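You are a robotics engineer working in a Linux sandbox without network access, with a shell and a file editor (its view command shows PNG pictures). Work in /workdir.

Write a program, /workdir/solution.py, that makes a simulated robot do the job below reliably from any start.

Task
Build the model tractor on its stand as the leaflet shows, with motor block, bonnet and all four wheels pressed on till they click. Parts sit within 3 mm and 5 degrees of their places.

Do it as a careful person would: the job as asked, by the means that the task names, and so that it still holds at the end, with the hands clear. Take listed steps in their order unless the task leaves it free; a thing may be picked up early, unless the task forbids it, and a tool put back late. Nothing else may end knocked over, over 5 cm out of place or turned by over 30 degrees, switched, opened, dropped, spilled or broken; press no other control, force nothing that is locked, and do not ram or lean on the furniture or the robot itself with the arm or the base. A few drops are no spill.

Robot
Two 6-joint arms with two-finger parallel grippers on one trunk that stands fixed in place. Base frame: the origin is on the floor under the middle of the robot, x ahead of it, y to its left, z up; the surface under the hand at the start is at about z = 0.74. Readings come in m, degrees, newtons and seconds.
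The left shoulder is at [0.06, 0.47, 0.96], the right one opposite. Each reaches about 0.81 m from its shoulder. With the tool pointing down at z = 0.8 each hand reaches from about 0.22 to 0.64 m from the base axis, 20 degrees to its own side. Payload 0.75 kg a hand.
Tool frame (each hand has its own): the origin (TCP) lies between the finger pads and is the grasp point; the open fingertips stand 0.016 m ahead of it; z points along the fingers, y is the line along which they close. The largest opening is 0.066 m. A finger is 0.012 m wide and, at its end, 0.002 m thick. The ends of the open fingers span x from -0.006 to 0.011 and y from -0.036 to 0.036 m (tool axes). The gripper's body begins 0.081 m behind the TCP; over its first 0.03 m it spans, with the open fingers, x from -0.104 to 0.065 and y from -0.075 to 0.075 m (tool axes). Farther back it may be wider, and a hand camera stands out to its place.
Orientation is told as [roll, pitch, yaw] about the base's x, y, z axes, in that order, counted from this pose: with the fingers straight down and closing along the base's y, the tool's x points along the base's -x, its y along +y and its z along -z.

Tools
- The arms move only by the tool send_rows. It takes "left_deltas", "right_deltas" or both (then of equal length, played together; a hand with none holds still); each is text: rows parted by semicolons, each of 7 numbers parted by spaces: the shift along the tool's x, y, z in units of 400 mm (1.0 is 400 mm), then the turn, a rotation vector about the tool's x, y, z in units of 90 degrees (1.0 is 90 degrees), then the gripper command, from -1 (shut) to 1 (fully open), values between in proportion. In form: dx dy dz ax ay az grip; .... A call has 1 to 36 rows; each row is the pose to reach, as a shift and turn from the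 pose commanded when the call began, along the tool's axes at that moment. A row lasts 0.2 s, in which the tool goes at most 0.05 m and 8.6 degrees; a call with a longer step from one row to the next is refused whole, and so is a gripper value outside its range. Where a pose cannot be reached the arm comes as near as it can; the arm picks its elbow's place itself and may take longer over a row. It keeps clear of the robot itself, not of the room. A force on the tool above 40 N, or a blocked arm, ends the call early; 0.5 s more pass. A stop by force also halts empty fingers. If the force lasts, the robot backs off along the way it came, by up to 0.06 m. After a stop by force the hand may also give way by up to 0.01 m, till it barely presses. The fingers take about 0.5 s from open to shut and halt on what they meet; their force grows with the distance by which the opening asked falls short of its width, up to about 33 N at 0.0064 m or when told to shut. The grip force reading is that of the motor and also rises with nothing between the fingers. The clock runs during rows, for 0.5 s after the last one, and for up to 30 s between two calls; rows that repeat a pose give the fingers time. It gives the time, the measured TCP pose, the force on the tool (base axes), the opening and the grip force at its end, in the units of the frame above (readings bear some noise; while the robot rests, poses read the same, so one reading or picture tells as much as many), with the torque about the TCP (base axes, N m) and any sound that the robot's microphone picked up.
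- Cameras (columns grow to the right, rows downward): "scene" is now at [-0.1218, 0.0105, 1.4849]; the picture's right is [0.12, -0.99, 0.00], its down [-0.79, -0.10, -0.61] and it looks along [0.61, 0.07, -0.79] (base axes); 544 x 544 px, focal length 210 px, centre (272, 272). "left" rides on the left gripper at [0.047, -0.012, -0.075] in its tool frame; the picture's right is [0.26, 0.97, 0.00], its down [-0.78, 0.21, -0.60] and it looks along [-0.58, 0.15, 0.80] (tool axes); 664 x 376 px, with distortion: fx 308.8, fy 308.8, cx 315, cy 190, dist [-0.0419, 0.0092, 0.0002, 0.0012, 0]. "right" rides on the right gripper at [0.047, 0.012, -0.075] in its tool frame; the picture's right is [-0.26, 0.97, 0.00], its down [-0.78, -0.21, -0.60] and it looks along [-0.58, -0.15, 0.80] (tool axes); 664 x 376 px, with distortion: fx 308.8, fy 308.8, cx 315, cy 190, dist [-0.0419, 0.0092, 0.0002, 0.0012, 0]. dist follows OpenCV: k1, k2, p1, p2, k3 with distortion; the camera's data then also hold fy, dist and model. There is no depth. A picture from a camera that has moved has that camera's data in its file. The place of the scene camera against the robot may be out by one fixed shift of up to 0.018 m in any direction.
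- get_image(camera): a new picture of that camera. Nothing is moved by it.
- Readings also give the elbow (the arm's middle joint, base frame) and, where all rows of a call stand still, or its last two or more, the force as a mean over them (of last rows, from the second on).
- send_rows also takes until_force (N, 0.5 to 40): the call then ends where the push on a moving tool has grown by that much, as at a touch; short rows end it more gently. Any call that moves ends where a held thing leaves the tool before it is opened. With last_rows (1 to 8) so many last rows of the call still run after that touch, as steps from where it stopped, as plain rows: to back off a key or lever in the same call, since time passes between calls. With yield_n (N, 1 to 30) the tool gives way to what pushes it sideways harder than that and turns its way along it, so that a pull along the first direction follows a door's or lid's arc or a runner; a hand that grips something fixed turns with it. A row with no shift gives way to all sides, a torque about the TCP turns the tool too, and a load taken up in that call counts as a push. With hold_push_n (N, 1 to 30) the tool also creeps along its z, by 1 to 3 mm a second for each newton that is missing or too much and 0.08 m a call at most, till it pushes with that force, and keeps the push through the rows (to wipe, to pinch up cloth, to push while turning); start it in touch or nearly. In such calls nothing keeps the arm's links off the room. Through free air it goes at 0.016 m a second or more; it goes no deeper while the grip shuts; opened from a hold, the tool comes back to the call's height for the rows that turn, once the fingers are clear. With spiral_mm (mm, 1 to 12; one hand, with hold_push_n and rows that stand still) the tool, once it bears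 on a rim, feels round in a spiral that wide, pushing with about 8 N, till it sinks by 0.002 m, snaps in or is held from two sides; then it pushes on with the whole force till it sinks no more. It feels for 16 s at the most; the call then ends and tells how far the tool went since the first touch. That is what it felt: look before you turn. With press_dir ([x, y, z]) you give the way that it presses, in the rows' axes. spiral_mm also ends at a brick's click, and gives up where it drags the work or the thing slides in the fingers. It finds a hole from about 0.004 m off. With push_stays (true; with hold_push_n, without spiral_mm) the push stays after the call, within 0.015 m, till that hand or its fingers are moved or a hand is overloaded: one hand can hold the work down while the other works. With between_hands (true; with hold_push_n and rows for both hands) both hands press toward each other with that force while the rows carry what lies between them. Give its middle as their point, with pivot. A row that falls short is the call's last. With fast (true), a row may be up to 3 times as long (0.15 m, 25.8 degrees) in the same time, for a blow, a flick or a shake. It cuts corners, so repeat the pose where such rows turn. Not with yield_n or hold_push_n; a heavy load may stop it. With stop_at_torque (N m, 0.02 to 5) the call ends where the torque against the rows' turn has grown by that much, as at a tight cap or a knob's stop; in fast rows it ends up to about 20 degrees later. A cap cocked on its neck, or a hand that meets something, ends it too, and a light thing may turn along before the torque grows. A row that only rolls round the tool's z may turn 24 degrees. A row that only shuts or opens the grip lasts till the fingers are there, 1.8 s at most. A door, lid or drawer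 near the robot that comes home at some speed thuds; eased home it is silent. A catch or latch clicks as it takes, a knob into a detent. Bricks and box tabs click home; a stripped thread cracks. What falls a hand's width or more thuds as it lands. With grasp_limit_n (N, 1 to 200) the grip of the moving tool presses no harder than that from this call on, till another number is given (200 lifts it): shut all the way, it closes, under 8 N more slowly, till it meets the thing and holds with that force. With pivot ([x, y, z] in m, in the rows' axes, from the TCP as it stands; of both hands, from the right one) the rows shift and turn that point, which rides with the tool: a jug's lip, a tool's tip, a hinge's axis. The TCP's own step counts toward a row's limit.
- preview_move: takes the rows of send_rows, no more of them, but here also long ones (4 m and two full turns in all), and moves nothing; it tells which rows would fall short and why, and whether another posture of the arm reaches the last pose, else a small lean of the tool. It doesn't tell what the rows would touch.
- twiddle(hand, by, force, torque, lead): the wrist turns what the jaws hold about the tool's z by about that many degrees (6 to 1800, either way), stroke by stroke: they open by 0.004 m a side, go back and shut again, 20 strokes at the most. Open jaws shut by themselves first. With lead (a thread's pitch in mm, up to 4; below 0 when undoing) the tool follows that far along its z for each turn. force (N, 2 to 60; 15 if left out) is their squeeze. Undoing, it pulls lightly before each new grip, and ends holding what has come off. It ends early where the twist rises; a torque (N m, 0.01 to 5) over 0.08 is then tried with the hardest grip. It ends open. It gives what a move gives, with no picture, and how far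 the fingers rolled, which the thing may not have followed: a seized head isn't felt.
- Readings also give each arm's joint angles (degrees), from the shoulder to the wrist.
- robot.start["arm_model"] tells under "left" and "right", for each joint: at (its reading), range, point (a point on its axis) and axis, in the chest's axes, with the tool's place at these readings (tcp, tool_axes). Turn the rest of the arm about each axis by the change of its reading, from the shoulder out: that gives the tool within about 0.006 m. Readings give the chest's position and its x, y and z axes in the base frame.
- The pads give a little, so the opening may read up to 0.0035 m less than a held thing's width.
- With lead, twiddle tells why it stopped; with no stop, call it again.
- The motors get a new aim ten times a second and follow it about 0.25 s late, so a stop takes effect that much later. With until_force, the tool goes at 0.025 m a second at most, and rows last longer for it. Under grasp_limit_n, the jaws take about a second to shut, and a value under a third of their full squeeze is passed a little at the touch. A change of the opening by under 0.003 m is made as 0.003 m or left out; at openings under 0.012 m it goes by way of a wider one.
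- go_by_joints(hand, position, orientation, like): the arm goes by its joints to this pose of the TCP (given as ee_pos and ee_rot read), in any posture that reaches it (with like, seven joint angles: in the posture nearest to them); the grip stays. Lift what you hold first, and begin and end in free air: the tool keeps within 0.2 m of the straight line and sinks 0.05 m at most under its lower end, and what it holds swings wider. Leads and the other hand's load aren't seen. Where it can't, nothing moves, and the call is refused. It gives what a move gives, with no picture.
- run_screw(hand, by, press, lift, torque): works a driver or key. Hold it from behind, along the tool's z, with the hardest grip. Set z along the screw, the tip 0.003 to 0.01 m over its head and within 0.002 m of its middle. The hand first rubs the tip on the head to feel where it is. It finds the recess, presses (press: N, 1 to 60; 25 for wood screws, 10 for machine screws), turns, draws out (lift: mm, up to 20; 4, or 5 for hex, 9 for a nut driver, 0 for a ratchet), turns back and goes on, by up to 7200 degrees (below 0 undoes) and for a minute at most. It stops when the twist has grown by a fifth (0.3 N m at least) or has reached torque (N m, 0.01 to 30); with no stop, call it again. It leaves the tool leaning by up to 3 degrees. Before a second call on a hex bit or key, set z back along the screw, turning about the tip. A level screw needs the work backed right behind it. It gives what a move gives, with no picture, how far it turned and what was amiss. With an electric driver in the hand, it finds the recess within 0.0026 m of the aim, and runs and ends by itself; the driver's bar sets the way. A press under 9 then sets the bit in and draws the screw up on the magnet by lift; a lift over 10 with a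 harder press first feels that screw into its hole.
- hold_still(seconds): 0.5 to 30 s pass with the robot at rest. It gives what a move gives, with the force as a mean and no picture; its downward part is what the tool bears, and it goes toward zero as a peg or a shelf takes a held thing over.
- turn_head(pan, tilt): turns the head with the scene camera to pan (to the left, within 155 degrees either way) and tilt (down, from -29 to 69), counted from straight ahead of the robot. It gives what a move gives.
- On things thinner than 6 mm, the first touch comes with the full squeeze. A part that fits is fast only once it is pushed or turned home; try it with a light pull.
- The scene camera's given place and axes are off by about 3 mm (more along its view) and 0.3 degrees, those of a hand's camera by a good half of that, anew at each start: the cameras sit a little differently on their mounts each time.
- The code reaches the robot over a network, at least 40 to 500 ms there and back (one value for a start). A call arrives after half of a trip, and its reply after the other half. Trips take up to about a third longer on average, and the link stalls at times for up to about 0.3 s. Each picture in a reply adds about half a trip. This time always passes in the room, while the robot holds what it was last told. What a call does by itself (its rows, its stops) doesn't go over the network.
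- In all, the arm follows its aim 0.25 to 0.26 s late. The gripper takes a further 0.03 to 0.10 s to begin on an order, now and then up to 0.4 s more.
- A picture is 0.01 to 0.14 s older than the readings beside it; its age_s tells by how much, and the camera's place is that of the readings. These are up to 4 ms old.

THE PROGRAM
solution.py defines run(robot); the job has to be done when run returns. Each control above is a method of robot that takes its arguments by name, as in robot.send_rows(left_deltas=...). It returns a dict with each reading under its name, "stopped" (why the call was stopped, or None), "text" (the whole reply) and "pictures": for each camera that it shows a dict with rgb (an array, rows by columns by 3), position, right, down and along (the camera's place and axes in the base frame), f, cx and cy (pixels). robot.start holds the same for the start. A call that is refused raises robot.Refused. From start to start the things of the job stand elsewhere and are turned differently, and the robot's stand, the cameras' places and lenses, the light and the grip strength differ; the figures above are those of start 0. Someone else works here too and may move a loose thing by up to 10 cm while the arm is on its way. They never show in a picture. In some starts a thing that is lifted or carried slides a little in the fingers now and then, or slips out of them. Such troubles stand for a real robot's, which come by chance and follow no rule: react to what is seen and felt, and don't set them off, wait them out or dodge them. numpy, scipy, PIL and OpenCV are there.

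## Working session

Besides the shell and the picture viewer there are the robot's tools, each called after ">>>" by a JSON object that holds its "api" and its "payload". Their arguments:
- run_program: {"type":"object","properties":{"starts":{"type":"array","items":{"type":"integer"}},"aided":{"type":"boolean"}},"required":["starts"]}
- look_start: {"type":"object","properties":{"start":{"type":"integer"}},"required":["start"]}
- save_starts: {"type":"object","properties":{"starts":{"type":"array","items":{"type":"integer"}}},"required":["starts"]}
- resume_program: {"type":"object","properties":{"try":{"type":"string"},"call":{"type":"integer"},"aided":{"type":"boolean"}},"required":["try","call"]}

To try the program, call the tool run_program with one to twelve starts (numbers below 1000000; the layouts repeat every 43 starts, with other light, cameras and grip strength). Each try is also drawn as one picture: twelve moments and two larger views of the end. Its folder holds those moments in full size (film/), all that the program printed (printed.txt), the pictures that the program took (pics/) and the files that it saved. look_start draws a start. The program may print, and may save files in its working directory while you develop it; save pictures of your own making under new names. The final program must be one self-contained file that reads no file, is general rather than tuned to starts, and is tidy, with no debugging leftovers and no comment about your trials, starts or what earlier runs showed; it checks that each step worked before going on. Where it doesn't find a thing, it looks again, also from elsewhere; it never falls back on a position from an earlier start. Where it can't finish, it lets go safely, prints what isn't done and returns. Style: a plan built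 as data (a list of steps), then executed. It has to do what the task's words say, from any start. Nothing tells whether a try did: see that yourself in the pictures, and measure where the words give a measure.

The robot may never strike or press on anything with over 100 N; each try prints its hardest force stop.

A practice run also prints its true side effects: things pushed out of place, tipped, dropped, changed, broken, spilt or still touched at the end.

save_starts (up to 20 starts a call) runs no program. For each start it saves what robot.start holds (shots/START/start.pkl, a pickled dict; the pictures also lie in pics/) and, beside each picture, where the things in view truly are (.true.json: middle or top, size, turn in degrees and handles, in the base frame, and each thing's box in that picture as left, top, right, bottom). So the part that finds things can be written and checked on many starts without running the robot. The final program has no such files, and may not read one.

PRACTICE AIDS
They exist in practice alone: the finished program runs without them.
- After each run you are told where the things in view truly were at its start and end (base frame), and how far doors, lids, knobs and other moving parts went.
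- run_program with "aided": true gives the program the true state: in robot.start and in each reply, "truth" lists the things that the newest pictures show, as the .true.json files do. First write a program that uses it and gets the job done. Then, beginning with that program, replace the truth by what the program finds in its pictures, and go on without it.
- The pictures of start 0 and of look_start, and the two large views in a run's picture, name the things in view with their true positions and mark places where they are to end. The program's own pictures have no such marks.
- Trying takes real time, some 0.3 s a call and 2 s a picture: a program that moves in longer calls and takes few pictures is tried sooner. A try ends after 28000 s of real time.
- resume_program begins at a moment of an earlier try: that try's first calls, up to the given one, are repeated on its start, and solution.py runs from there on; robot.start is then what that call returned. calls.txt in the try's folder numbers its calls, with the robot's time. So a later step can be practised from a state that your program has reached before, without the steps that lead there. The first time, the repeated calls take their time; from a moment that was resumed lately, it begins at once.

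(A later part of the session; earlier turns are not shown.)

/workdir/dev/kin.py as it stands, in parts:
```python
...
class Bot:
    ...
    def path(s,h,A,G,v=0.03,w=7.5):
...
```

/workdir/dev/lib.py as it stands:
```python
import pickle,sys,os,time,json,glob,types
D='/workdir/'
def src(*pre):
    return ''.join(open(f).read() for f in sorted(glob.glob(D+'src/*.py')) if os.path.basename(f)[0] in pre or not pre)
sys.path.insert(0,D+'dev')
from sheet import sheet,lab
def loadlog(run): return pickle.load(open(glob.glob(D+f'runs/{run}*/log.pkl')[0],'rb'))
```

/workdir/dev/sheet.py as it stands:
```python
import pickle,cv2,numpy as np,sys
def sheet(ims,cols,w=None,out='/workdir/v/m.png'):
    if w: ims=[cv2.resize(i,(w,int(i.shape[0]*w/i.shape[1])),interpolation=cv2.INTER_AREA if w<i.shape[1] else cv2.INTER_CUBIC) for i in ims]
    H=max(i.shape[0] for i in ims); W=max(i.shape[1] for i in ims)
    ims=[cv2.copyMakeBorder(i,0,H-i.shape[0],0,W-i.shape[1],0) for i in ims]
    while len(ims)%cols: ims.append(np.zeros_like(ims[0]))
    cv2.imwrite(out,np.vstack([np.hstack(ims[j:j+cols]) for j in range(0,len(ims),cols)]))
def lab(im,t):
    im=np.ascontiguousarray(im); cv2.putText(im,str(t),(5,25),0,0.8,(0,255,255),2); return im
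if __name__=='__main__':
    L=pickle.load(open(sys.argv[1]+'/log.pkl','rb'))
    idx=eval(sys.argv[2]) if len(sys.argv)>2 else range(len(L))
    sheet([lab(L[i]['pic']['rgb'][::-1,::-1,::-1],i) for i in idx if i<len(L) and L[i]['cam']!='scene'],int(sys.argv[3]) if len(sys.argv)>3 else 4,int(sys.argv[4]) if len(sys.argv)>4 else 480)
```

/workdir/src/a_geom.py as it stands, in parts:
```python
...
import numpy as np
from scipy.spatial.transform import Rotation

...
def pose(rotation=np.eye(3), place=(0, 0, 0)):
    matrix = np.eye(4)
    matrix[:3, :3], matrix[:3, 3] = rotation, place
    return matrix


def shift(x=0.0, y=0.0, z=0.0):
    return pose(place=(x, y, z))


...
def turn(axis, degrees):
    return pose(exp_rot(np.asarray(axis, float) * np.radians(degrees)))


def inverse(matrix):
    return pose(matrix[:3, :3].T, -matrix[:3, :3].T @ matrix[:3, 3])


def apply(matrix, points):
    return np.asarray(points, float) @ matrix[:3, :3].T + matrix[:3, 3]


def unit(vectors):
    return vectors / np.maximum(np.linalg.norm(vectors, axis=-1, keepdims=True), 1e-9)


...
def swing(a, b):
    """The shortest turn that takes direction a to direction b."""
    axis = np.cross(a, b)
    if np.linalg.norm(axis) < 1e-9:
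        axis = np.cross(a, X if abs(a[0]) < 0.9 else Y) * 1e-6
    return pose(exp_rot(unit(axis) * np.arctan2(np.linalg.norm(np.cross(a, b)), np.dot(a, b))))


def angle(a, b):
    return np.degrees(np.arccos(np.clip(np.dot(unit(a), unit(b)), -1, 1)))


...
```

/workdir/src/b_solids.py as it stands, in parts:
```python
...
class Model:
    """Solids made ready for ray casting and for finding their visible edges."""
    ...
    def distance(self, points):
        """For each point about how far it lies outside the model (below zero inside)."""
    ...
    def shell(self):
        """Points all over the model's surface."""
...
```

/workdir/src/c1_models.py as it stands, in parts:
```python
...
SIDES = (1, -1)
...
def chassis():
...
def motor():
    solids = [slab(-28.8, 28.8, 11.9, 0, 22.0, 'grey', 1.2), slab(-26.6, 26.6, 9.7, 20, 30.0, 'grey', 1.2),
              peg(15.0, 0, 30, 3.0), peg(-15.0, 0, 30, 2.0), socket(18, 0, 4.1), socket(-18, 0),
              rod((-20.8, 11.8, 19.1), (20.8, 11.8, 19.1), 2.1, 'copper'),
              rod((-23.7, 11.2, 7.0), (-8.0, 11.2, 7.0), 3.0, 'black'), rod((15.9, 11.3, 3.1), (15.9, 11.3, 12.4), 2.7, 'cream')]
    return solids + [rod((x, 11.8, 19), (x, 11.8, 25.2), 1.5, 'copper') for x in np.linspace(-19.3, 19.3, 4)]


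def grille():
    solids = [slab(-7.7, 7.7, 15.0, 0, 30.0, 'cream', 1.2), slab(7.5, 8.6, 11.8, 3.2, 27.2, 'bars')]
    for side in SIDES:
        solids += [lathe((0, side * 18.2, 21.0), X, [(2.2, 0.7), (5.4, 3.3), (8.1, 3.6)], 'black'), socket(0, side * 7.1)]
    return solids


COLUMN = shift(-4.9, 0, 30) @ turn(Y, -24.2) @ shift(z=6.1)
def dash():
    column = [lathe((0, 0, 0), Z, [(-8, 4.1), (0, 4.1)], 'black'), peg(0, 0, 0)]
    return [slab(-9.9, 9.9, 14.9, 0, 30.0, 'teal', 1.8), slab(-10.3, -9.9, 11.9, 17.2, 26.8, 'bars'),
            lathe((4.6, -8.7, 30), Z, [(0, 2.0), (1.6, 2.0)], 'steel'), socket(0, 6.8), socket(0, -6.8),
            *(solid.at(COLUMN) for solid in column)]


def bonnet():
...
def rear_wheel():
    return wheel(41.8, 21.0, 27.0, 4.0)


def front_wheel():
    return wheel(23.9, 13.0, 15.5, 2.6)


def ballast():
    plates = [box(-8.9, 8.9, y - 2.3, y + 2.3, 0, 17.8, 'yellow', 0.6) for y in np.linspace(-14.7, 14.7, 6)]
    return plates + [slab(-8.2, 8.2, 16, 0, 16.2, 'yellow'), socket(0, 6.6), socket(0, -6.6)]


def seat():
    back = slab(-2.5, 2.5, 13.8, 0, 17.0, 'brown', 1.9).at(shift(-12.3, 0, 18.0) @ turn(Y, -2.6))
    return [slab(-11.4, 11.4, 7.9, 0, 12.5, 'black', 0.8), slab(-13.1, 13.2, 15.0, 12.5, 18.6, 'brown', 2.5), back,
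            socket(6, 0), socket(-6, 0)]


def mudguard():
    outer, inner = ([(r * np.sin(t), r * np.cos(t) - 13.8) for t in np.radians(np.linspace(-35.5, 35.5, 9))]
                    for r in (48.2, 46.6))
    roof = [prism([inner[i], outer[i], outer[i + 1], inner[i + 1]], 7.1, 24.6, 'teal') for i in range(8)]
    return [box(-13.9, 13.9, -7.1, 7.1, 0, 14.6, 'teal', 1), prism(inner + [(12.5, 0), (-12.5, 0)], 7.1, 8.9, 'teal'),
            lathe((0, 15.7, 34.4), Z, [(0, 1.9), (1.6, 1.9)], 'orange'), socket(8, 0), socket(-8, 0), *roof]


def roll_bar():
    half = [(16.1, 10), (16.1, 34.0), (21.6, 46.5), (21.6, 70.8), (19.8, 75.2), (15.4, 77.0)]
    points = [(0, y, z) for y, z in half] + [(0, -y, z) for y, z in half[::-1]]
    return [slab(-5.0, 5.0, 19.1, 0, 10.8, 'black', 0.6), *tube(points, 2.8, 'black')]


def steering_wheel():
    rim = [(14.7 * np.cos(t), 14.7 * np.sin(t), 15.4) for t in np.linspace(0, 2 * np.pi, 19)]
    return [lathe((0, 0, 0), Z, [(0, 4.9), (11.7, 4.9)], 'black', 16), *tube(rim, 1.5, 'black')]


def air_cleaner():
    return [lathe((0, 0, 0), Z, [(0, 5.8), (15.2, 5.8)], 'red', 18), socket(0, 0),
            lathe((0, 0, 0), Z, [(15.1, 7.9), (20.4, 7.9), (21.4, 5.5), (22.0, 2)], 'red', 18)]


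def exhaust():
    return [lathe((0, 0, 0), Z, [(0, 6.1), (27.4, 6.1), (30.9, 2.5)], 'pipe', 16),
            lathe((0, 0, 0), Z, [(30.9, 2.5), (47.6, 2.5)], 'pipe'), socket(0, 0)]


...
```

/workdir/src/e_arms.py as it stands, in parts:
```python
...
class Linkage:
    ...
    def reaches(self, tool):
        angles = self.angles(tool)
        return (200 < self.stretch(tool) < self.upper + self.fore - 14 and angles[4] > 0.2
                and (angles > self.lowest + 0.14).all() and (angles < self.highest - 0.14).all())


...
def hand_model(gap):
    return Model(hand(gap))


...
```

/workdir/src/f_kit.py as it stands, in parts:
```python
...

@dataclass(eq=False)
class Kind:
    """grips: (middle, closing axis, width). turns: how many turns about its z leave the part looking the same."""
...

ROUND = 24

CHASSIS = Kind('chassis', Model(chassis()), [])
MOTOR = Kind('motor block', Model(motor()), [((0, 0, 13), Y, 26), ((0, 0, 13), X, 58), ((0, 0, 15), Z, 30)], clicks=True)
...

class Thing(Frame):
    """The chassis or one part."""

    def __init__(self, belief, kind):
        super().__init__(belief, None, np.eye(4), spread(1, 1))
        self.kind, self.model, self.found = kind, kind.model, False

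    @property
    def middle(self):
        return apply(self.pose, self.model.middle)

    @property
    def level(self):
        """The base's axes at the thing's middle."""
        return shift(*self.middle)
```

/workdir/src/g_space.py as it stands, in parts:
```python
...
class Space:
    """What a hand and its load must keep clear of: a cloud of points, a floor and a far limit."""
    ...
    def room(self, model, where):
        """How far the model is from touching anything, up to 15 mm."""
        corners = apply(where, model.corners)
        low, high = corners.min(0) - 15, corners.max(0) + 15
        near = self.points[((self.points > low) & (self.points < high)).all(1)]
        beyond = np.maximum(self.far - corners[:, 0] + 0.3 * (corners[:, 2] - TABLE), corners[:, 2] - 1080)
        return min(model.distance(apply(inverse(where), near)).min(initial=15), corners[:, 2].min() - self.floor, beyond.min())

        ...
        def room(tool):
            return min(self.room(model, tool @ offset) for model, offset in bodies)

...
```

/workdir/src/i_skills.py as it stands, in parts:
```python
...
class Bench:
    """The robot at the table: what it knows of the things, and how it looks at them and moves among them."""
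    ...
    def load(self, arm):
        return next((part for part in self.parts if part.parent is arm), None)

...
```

View /workdir/v/m.png

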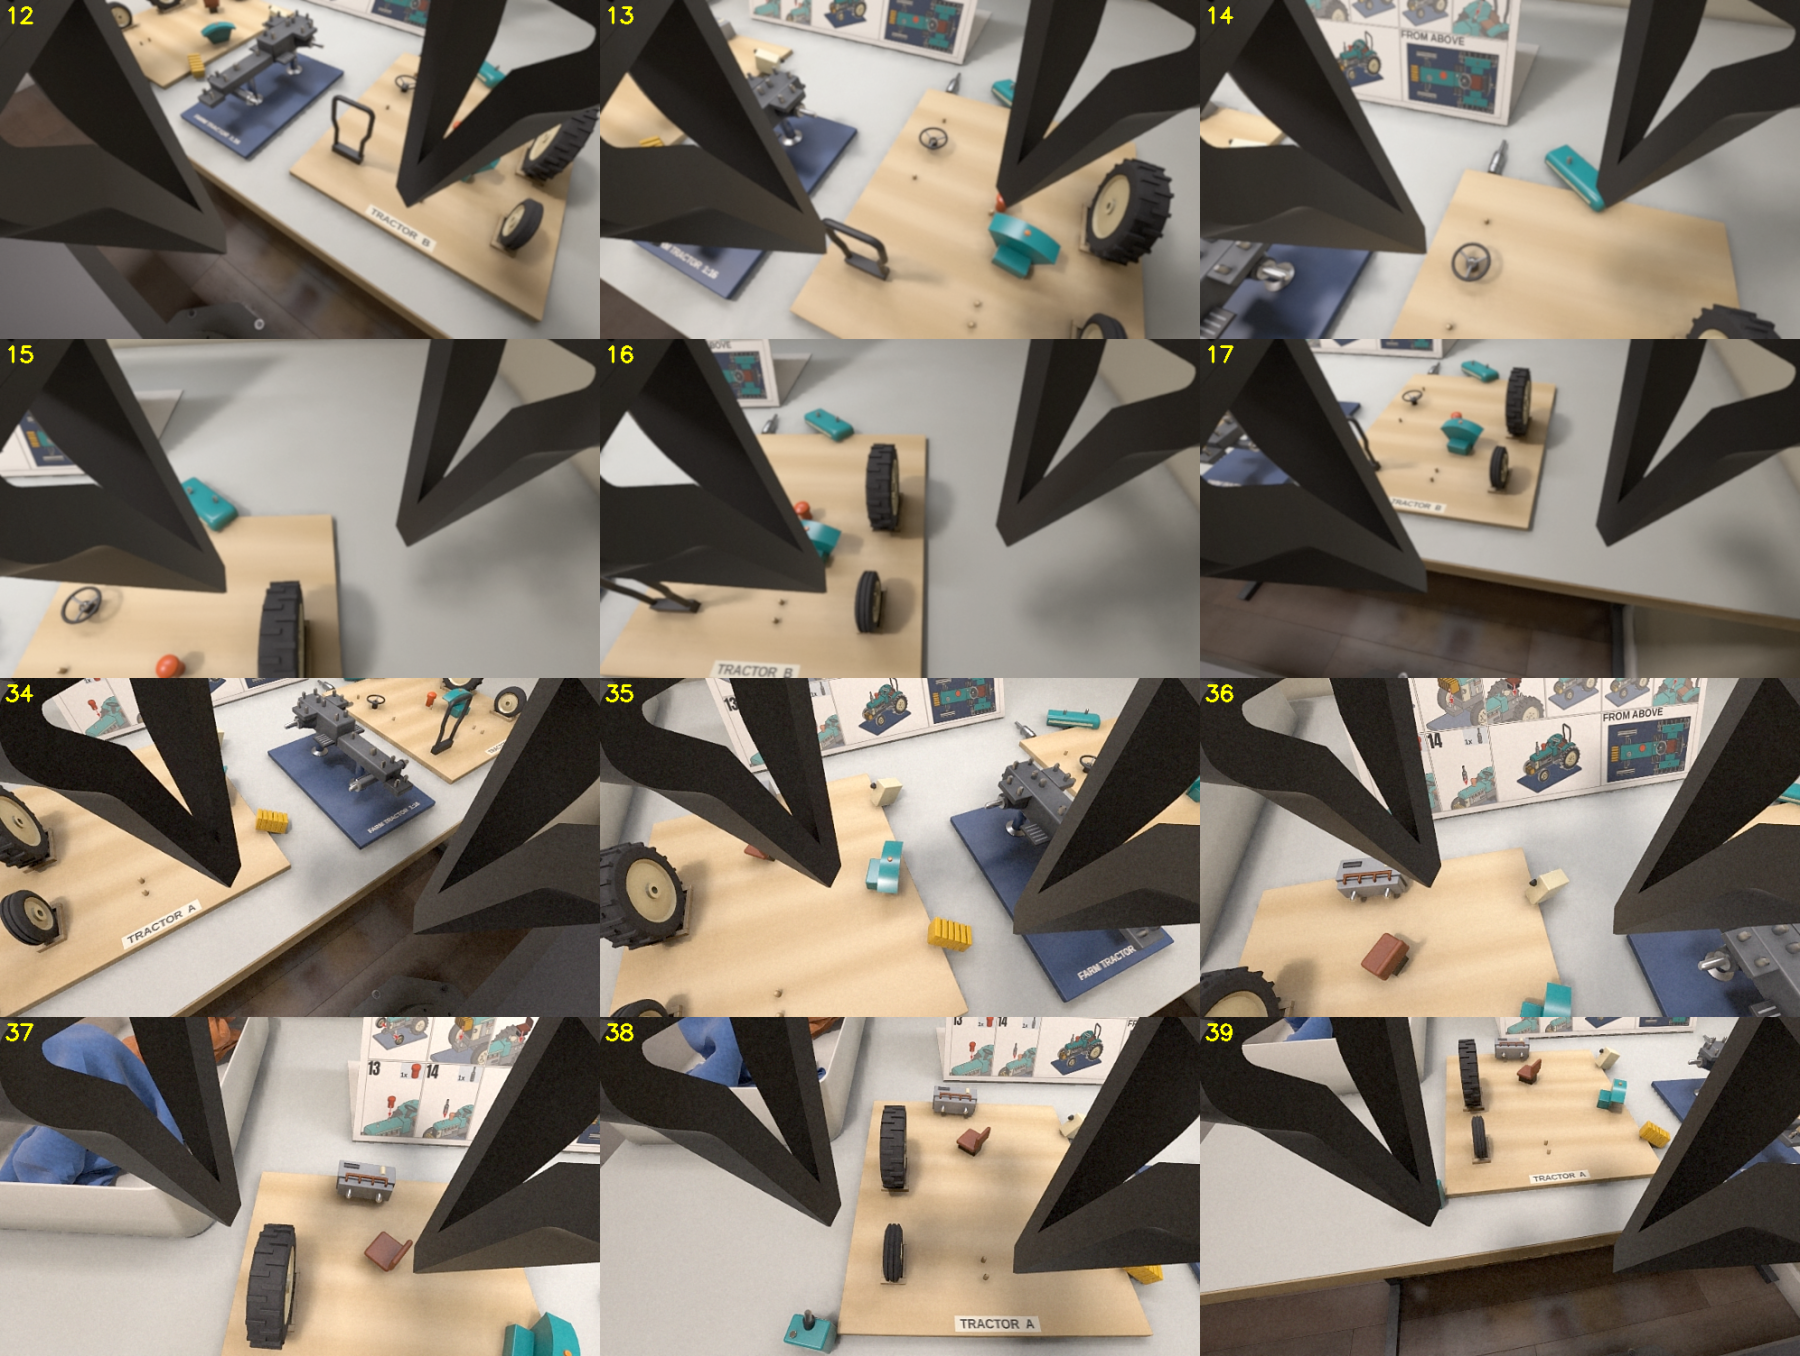

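```bash
cd /workdir; python3 - <<'E'
s=open('/workdir/src/f_kit.py').read()
a=s.index('@dataclass(eq=False)\nclass Kind'); b=s.index('ROUND = 24')
s=s[:a]+'''FINGERTIP = np.array([3.0, 0, 16.4])


@dataclass(eq=False)
class Grasp:
    """The tool's pose in the part's axes, the width that the fingers meet, and how much is to be said against it."""
    tool: np.ndarray
    width: float
    cost: float


@dataclass(eq=False)
class Kind:
    """grips: (middle, closing axis, width, cost). turns: how many turns about its z leave the part looking the same."""
    name: str
    model: Model
    grips: list
    turns: int = 1
    travel: float = 8.0
    clicks: bool = False

    @cached_property
    def likenesses(self):
        return [turn(Z, 360 * count / self.turns) for count in range(self.turns)]

    @cached_property
    def grasps(self):
        grasps = []
        for (middle, axis, width, cost), side, degrees, (depth, shallow) in itertools.product(
                self.grips, SIDES, range(0, 360, 15), ((7.0, 0), (2.5, 8), (-2.0, 20))):
            along = apply(turn(axis, degrees), X if axis is Z else Z)
            tool = pose(np.array([np.cross(side * axis, along), side * axis, along]).T, middle) @ shift(*Z * depth - FINGERTIP)
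            if hand_model(width).distance(apply(inverse(tool), self.model.shell)).min() > -1.2:
                grasps.append(Grasp(tool, width, cost + shallow))
        return grasps

    @cached_property
    def rests(self):
        """The turns in which the part can lie on a table, each with the angle by which it may be tipped."""
        hull = ConvexHull(self.model.shell)
        centre = self.model.shell.mean(0)
        rests = []
        for down in sorted(hull.equations[:, :3], key=lambda normal: -abs(normal).max()):
            lying = swing(down, -Z)
            points = apply(lying, self.model.shell - centre)
            foot = points[points[:, 2] < points[:, 2].min() + 0.8, :2]
            margin = (foot @ unit(np.array([[np.cos(t), np.sin(t)] for t in np.arange(0, 6.2, 0.2)])).T).max(0).min()
            if margin > 1.5 and all(angle(down, like[:3, :3] @ known[2, :3] * -1) > 12
                                    for known, _ in rests for like in self.likenesses):
                rests.append((lying, np.degrees(np.arctan2(margin, -points[:, 2].min()))))
        return rests

    def standing(self, turned, x, y, floor):
        """The pose with that turn in which the part's middle is over x, y and it touches the floor."""
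        middle = apply(turned, self.model.middle)
        return shift(x - middle[0], y - middle[1], floor - apply(turned, self.model.shell)[:, 2].min()) @ turned


'''+s[b:]
a=s.index('CHASSIS = Kind'); b=s.index('\n\nclass Thing')
s=s[:a]+'''CHASSIS = Kind('chassis', Model(chassis()), [((-20, 0, 64), Y, 30, 0)])
MOTOR = Kind('motor block', Model(motor()), [((2, 0, 17), Y, 27, 0), ((0, 0, 12), X, 58, 25), ((0, 0, 15), Z, 30, 0)], clicks=True)
GRILLE = Kind('grille', Model(grille()), [((-3, 0, 17), Y, 30, 0), ((0, 0, 17), X, 17, 0), ((0, 0, 15), Z, 30, 0)])
DASH = Kind('dash', Model(dash()), [((0, 0, 18), Y, 30, 0), ((0, 0, 18), X, 20, 0)])
BONNET = Kind('bonnet', Model(bonnet()), [((-5, 0, 4.5), Y, 33, 0), ((0, 0, 7), Z, 14, 0)], clicks=True)
REAR_WHEEL = Kind('rear wheel', Model(rear_wheel()), [((30, 0, 10.5), Z, 21, 0)], ROUND, 17.2, True)
FRONT_WHEEL = Kind('front wheel', Model(front_wheel()), [((0, 0, 6.5), Y, 48, 0), ((14, 0, 6.5), Z, 13, 10)], ROUND, 11.3, True)
BALLAST = Kind('ballast', Model(ballast()), [((0, 0, 10), Y, 34, 0), ((0, 0, 10), X, 18, 0), ((0, 0, 9), Z, 18, 0)], 2)
SEAT = Kind('seat', Model(seat()), [((-2, 0, 17), Y, 30, 0), ((0, 0, 12), X, 27, 20)])
MUDGUARD = Kind('mudguard', Model(mudguard()), [((0, -2, 10), X, 28, 0), ((0, 16, 26), X, 56, 15), ((0, 16, 32), Y, 18, 15)])
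ROLL_BAR = Kind('roll bar', Model(roll_bar()), [((0, 0, 58), Y, 49, 0), ((0, 0, 6), Y, 38, 0), ((0, 0, 6), X, 10, 0)], 2)
STEERING_WHEEL = Kind('steering wheel', Model(steering_wheel()), [((0, 0, 15), Y, 33, 0)], ROUND)
AIR_CLEANER = Kind('air cleaner', Model(air_cleaner()), [((0, 0, 17), Y, 16, 0)], ROUND)
EXHAUST = Kind('exhaust', Model(exhaust()), [((0, 0, 19), Y, 12, 0)], ROUND)
'''+s[b:]
open('/workdir/src/f_kit.py','w').write(s)
s=open('/workdir/src/a_geom.py').read()
s=s.replace("from scipy.spatial.transform","from scipy.spatial import ConvexHull\nfrom scipy.spatial.transform")
open('/workdir/src/a_geom.py','w').write(s)
E
cat > src/k_plan.py <<'E'


# ---------------------------------------------------------------- the plan


@dataclass
class Step:
    """One picture of the leaflet: a kind of part and its places in the tractor's axes."""
    kind: Kind
    places: list


def both_sides(x, y, z):
    return [shift(x, side * y, z) @ turn(X, -side * 90) for side in SIDES]


ON_DASH, ON_BONNET = shift(-20.0, 0, 80.2), shift(31.5, 0, 96.0)

PLAN = [
    Step(MOTOR, [shift(23.0, 0, 66.0)]),
    Step(GRILLE, [shift(64.3, 0, 66.0)]),
    Step(DASH, [ON_DASH]),
    Step(BONNET, [ON_BONNET]),
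    Step(REAR_WHEEL, both_sides(-61.0, 37.3, 66.0)),
    Step(FRONT_WHEEL, both_sides(58.3, 34.3, 48.0)),
    Step(BALLAST, [shift(87.7, 0, 56.0)]),
    Step(SEAT, [shift(-60.6, 0, 80.2)]),
    Step(MUDGUARD, [shift(-61.0, 27.3, 80.2), shift(-61.0, -27.3, 80.2) @ turn(Z, 180)]),
    Step(ROLL_BAR, [shift(-86.3, 0, 80.2)]),
    Step(STEERING_WHEEL, [ON_DASH @ COLUMN]),
    Step(AIR_CLEANER, [ON_BONNET @ shift(-16.3, -4.6, 14)]),
    Step(EXHAUST, [ON_BONNET @ shift(18.7, 4.6, 14)]),
]
E
cat > dev/t2.py <<'E'
import sys; sys.path.insert(0,'/workdir/dev')
from lib import *
exec(src()); np.set_printoptions(precision=2,suppress=True,linewidth=170)
st=pickle.load(open(f'shots/25/start.pkl','rb')); b=Bench(types.SimpleNamespace(start=st),[])
clouds=[CHASSIS.model.shell]; FREE=[]
for step in PLAN:
    k=step.kind; t=time.time()
    for place in step.places:
        sp=Space(clouds,0,1e4); ok=[]
        for g in k.grasps:
            for like in k.likenesses[::2 if k.turns>2 else 1]:
                T=place@like@g.tool
                if T[2,2]<-.3 and sp.room(hand_model(min(66,g.width+7)),T)>.5: ok.append((g,T))
        FREE.append((k,place,ok)); clouds.append(apply(place,k.model.shell))
    print(k.name,len(k.grasps),len(ok),[(r[2,:3].round(1).tolist(),int(a)) for r,a in k.rests],'%.1f'%(time.time()-t))
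print(' '*22,*['%-9s'%k.name[:9] for k,_,_ in FREE])
for x,y,yaw in((370,-15,180),(370,-15,0),(420,-15,180),(420,-15,0),(420,35,180),(420,35,0),(370,-45,180),(370,-45,0),(468,-15,180)):
    W=shift(x,y,740)@turn(Z,yaw); row=[]
    for k,place,ok in FREE:
        c=[]
        for arm in b.arms:
            o=[(angle(T[:3,2],-Z)+g.cost,angle(T[:3,2],-Z),abs(T[:3,1]).argmax()) for g,T in ok if arm.reaches(W@T)]
            c.append('%2d%s'%(round(min(o)[1]),'xyz'[min(o)[2]]) if o else '-- ')
        row.append('%-9s'%'/'.join(c))
    print('%-22s'%str((x,y,yaw)),*row)
E
python3 dev/t2.py
```

```text
motor block 366 59 [([-1.0, 0.0, 0.0], 8), ([1.0, 0.0, 0.0], 10), ([0.0, 1.0, 0.0], 26), ([0.0, -1.0, 0.0], 14), ([0.0, 0.0, 1.0], 30), ([-1.0, 0.0, -0.3], 9), ([1.0, 0.0, -0.3], 8), ([-0.0, -0.8, -0.7], 12), ([0.0, 0.7, -0.7], 5)] 1.5
grille 379 17 [([1.0, 0.0, 0.0], 58), ([-0.0, 0.0, -1.0], 25), ([-1.0, 0.0, 0.0], 58), ([0.0, 0.0, 1.0], 20), ([0.1, -1.0, 0.3], 5), ([0.1, 1.0, 0.3], 5), ([0.5, -0.9, -0.0], 5), ([0.5, 0.9, 0.0], 7), ([0.1, -0.8, -0.6], 7)] 0.9
dash 288 75 [([0.0, 1.0, 0.0], 24), ([-1.0, 0.0, 0.0], 32), ([-0.1, -1.0, 0.0], 26), ([1.0, -0.0, 0.1], 26), ([-0.1, 0.0, 1.0], 9), ([0.1, 0.0, 1.0], 6), ([0.0, -0.8, -0.5], 9), ([-0.6, -0.0, -0.8], 22), ([0.1, 0.8, -0.6], 9)] 0.7
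bonnet 227 51 [([0.0, -1.0, 0.0], 16), ([1.0, 0.0, 0.0], 8), ([-0.0, 0.0, -1.0], 6), ([0.0, 1.0, 0.0], 15), ([0.0, 0.0, 1.0], 64), ([-1.0, 0.0, 0.0], 2), ([0.0, -1.0, -0.3], 6), ([0.0, 1.0, -0.3], 11), ([0.1, -0.3, -0.9], 17), ([-0.1, 0.4, -0.9], 25), ([-0.0, -0.8, -0.7], 22), ([-0.0, 0.8, -0.7], 18)] 1.1
rear wheel 144 267 [([0.0, 0.0, 1.0], 73), ([-0.0, 0.0, -1.0], 74), ([-0.1, 1.0, -0.0], 7)] 9.0
front wheel 288 219 [([0.0, 0.0, 1.0], 71), ([-0.0, 0.0, -1.0], 73), ([-1.0, 0.1, 0.0], 9)] 21.8
ballast 432 70 [([-0.0, 0.0, -1.0], 46), ([0.0, 1.0, 0.0], 27), ([-1.0, 0.0, 0.0], 44), ([0.0, 0.0, 1.0], 43)] 2.6
seat 288 58 [([0.0, 0.0, 1.0], 37), ([-1.0, 0.0, 0.0], 7), ([1.0, 0.0, 0.1], 40), ([0.0, -1.0, 0.2], 25), ([-1.0, 0.0, -0.2], 13), ([0.0, 0.9, 0.4], 33), ([-0.6, 0.0, -0.8], 31)] 0.9
mudguard 321 81 [([0.9, 0.0, 0.5], 9), ([-0.9, 0.0, 0.5], 10), ([0.0, 0.8, -0.6], 45), ([0.0, -0.8, 0.6], 53)] 1.7
roll bar 421 134 [([0.0, 0.0, 1.0], 6), ([-1.0, 0.0, -0.0], 80), ([0.0, 1.0, 0.1], 5)] 2.6
steering wheel 144 348 [([0.0, 0.0, 1.0], 21), ([0.0, 0.0, -1.0], 71), ([0.0, -0.8, 0.6], 9)] 3.5
air cleaner 144 564 [([0.0, 0.0, 1.0], 23), ([-0.0, 0.0, -1.0], 30), ([0.0, -1.0, 0.1], 12), ([-0.1, 0.3, -1.0], 9)] 3.3
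exhaust 144 588 [([-0.0, 0.0, -1.0], 4), ([0.0, 0.0, 1.0], 16), ([-1.0, 0.2, -0.0], 15)] 2.6
                       motor blo grille    dash      bonnet    rear whee rear whee front whe front whe ballast   seat      mudguard  mudguard  roll bar  steering  air clean exhaust  
(370, -15, 180)         0y/ 0y    0y/ 0y    0y/ 0y    0y/ 0y   30y/ 0y    0y/15y    0x/ 0x    0x/ 0x    0y/ 0y   15y/15y   30x/ 0x    0x/15x   30y/15y   15y/ 6y    0x/ 0x    0x/ 0x  
(370, -15, 0)          15y/ 0y   15y/ 0y    0y/ 0y   15y/ 0y    0y/ 0y    0y/ 0y    0x/--    -- / 0x   -- /15y    0y/ 0y    0x/ 0x    0x/ 0x    0y/ 0y    6y/ 6y   15x/ 0x   15x/15x  
(420, -15, 180)        15y/ 0y    0y/ 0y   15y/15y   15y/ 0y   -- / 0y    0y/30y   30x/ 0x    0x/ 0x    0y/ 0y   30y/15y   45x/15x   15x/30x   45y/30y   15y/15y   15x/ 0x    0x/ 0x  
(420, -15, 0)          15y/15y   30y/15y   15y/ 0y   30y/15y    0y/ 0y   15y/ 0y   15x/--    -- / 0x   -- /--     0y/ 0y    0x/ 0x   15x/ 0x    0y/ 0y    9y/ 6y   15x/15x   15y/15x  
(420, 35, 180)          0y/15y    0y/ 0y    0y/30y    0y/15y   30y/15y    0y/--     0x/ 0x    0x/30x    0y/ 0y   15y/30x   15x/15x    0x/45x   30y/45y    6y/26y    0x/15x    0x/15x  
(420, 35, 0)            0y/30y   15y/45y    0y/15y    0y/30y    0y/30y    0y/ 0y    0x/--    -- /15x   15y/--     0y/ 0y    0x/15x    0x/ 0x    0y/ 0y    6y/13y    0x/15x   15x/30x  
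(370, -45, 180)         0y/ 0y    0y/ 0y   15y/ 0y   15y/ 0y   -- / 0y    0y/ 0y   30x/ 0x    0x/ 0x    0y/ 0y   30y/ 0y   30x/ 0x   15x/ 0x   45y/15y   15y/ 6y   15x/ 0x    0x/ 0x  
(370, -45, 0)          15y/ 0y   30y/ 0y   15y/ 0y   15y/ 0y    0y/ 0y   15y/ 0y   15x/--    -- / 0x   -- / 0y    0y/ 0y    0x/ 0x   15x/ 0x    0y/ 0y    9y/ 6y   15x/ 0x   15x/ 0x  
(468, -15, 180)        15y/15y   15y/ 0y   30y/15x   15y/15y   -- /15y   15y/45y   30x/ 0x    0x/30x    0y/ 0y   45x/30y   -- /15y   30x/45x   60y/45y   26y/26y   15x/15x   15x/ 0x  
```

```bash
cd /workdir && ls -la src dev && wc -l src/*.py
```

```text
dev:
total 215724
drwxr-xr-x 2 agent agent      4096 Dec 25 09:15 .
drwxr-xr-x 9 agent agent      4096 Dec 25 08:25 ..
-rw-r--r-- 1 agent agent      5276 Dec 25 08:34 ba.py
-rw-r--r-- 1 agent agent      3268 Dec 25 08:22 ba0.py
-rw-r--r-- 1 agent agent      2353 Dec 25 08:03 basic.py
-rw-r--r-- 1 agent agent       300 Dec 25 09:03 build.py
-rw-r--r-- 1 agent agent       325 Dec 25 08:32 cast.pkl
-rw-r--r-- 1 agent agent  37035873 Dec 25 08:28 chassis_fit.pkl
-rw-r--r-- 1 agent agent  42325050 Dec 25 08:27 chassis_views.pkl
-rw-r--r-- 1 agent agent       964 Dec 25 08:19 crops.py
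-rw-r--r-- 1 agent agent       622 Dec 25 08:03 e1.py
-rw-r--r-- 1 agent agent      1360 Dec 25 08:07 e2.py
-rw-r--r-- 1 agent agent      1912 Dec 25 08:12 e3.py
-rw-r--r-- 1 agent agent      2101 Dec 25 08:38 e4.py
-rw-r--r-- 1 agent agent      1591 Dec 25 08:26 f1.py
-rw-r--r-- 1 agent agent       864 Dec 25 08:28 f2.py
-rw-r--r-- 1 agent agent      2197 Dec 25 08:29 f3.py
-rw-r--r-- 1 agent agent      1365 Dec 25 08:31 f4.py
-rw-r--r-- 1 agent agent      2926 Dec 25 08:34 f5.py
-rw-r--r-- 1 agent agent      2116 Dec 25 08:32 f6.py
-rw-r--r-- 1 agent agent      1438 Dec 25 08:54 f7.py
-rw-r--r-- 1 agent agent      2214 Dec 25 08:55 fit.json
-rw-r--r-- 1 agent agent       734 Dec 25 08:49 g1.py
-rw-r--r-- 1 agent agent      3114 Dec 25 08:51 g2.py
-rw-r--r-- 1 agent agent       689 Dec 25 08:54 g3.py
-rw-r--r-- 1 agent agent      1207 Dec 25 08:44 h1.py
-rw-r--r-- 1 agent agent      1226 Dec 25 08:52 h2.py
-rw-r--r-- 1 agent agent       663 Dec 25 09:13 h3.py
-rw-r--r-- 1 agent agent      2601 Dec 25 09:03 hooks.py
-rw-r--r-- 1 agent agent      5030 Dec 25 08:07 kin.py
-rw-r--r-- 1 agent agent       334 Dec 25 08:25 lib.py
-rw-r--r-- 1 agent agent      6738 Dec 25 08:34 models0.py
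-rw-r--r-- 1 agent agent       720 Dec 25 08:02 mont.py
-rw-r--r-- 1 agent agent       281 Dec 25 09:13 sh2.py
-rw-r--r-- 1 agent agent       965 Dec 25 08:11 sheet.py
-rw-r--r-- 1 agent agent 141313409 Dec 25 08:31 survey.pkl
-rw-r--r-- 1 agent agent      1248 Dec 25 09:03 t1.py
-rw-r--r-- 1 agent agent      1377 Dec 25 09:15 t2.py
-rw-r--r-- 1 agent agent       821 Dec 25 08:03 tab.py
-rw-r--r-- 1 agent agent      3074 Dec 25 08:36 views_air.pkl
-rw-r--r-- 1 agent agent      3062 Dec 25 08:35 views_ballast.pkl
-rw-r--r-- 1 agent agent       992 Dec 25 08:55 views_bonnet.pkl
-rw-r--r-- 1 agent agent      1677 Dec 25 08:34 views_dash.pkl
-rw-r--r-- 1 agent agent      1334 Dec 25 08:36 views_exhaust.pkl
-rw-r--r-- 1 agent agent      2204 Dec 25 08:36 views_front.pkl
-rw-r--r-- 1 agent agent      2196 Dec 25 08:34 views_grille.pkl
-rw-r--r-- 1 agent agent       643 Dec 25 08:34 views_motor.pkl
-rw-r--r-- 1 agent agent      3759 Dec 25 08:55 views_mudguard.pkl
-rw-r--r-- 1 agent agent      5327 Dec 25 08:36 views_rear.pkl
-rw-r--r-- 1 agent agent      3071 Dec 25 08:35 views_roll.pkl
-rw-r--r-- 1 agent agent      2026 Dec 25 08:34 views_seat.pkl
-rw-r--r-- 1 agent agent      3767 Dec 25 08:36 views_steering.pkl
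-rw-r--r-- 1 agent agent      1748 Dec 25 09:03 x1.py

src:
total 88
drwxr-xr-x 2 agent agent  4096 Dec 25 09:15 .
drwxr-xr-x 9 agent agent  4096 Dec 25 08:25 ..
-rw-r--r-- 1 agent agent  2838 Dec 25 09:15 a_geom.py
-rw-r--r-- 1 agent agent  8341 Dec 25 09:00 b_solids.py
-rw-r--r-- 1 agent agent  1307 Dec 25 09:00 c0_colours.py
-rw-r--r-- 1 agent agent  7212 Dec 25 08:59 c1_models.py
-rw-r--r-- 1 agent agent 11384 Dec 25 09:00 d_vision.py
-rw-r--r-- 1 agent agent 14283 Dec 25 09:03 e_arms.py
-rw-r--r-- 1 agent agent  4528 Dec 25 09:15 f_kit.py
-rw-r--r-- 1 agent agent  2742 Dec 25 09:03 g_space.py
-rw-r--r-- 1 agent agent  6617 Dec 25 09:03 i_skills.py
-rw-r--r-- 1 agent agent  1035 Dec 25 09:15 k_plan.py
  108 src/a_geom.py
  154 src/b_solids.py
   27 src/c0_colours.py
  147 src/c1_models.py
  210 src/d_vision.py
  305 src/e_arms.py
   96 src/f_kit.py
   60 src/g_space.py
  120 src/i_skills.py
   33 src/k_plan.py
 1260 total
```

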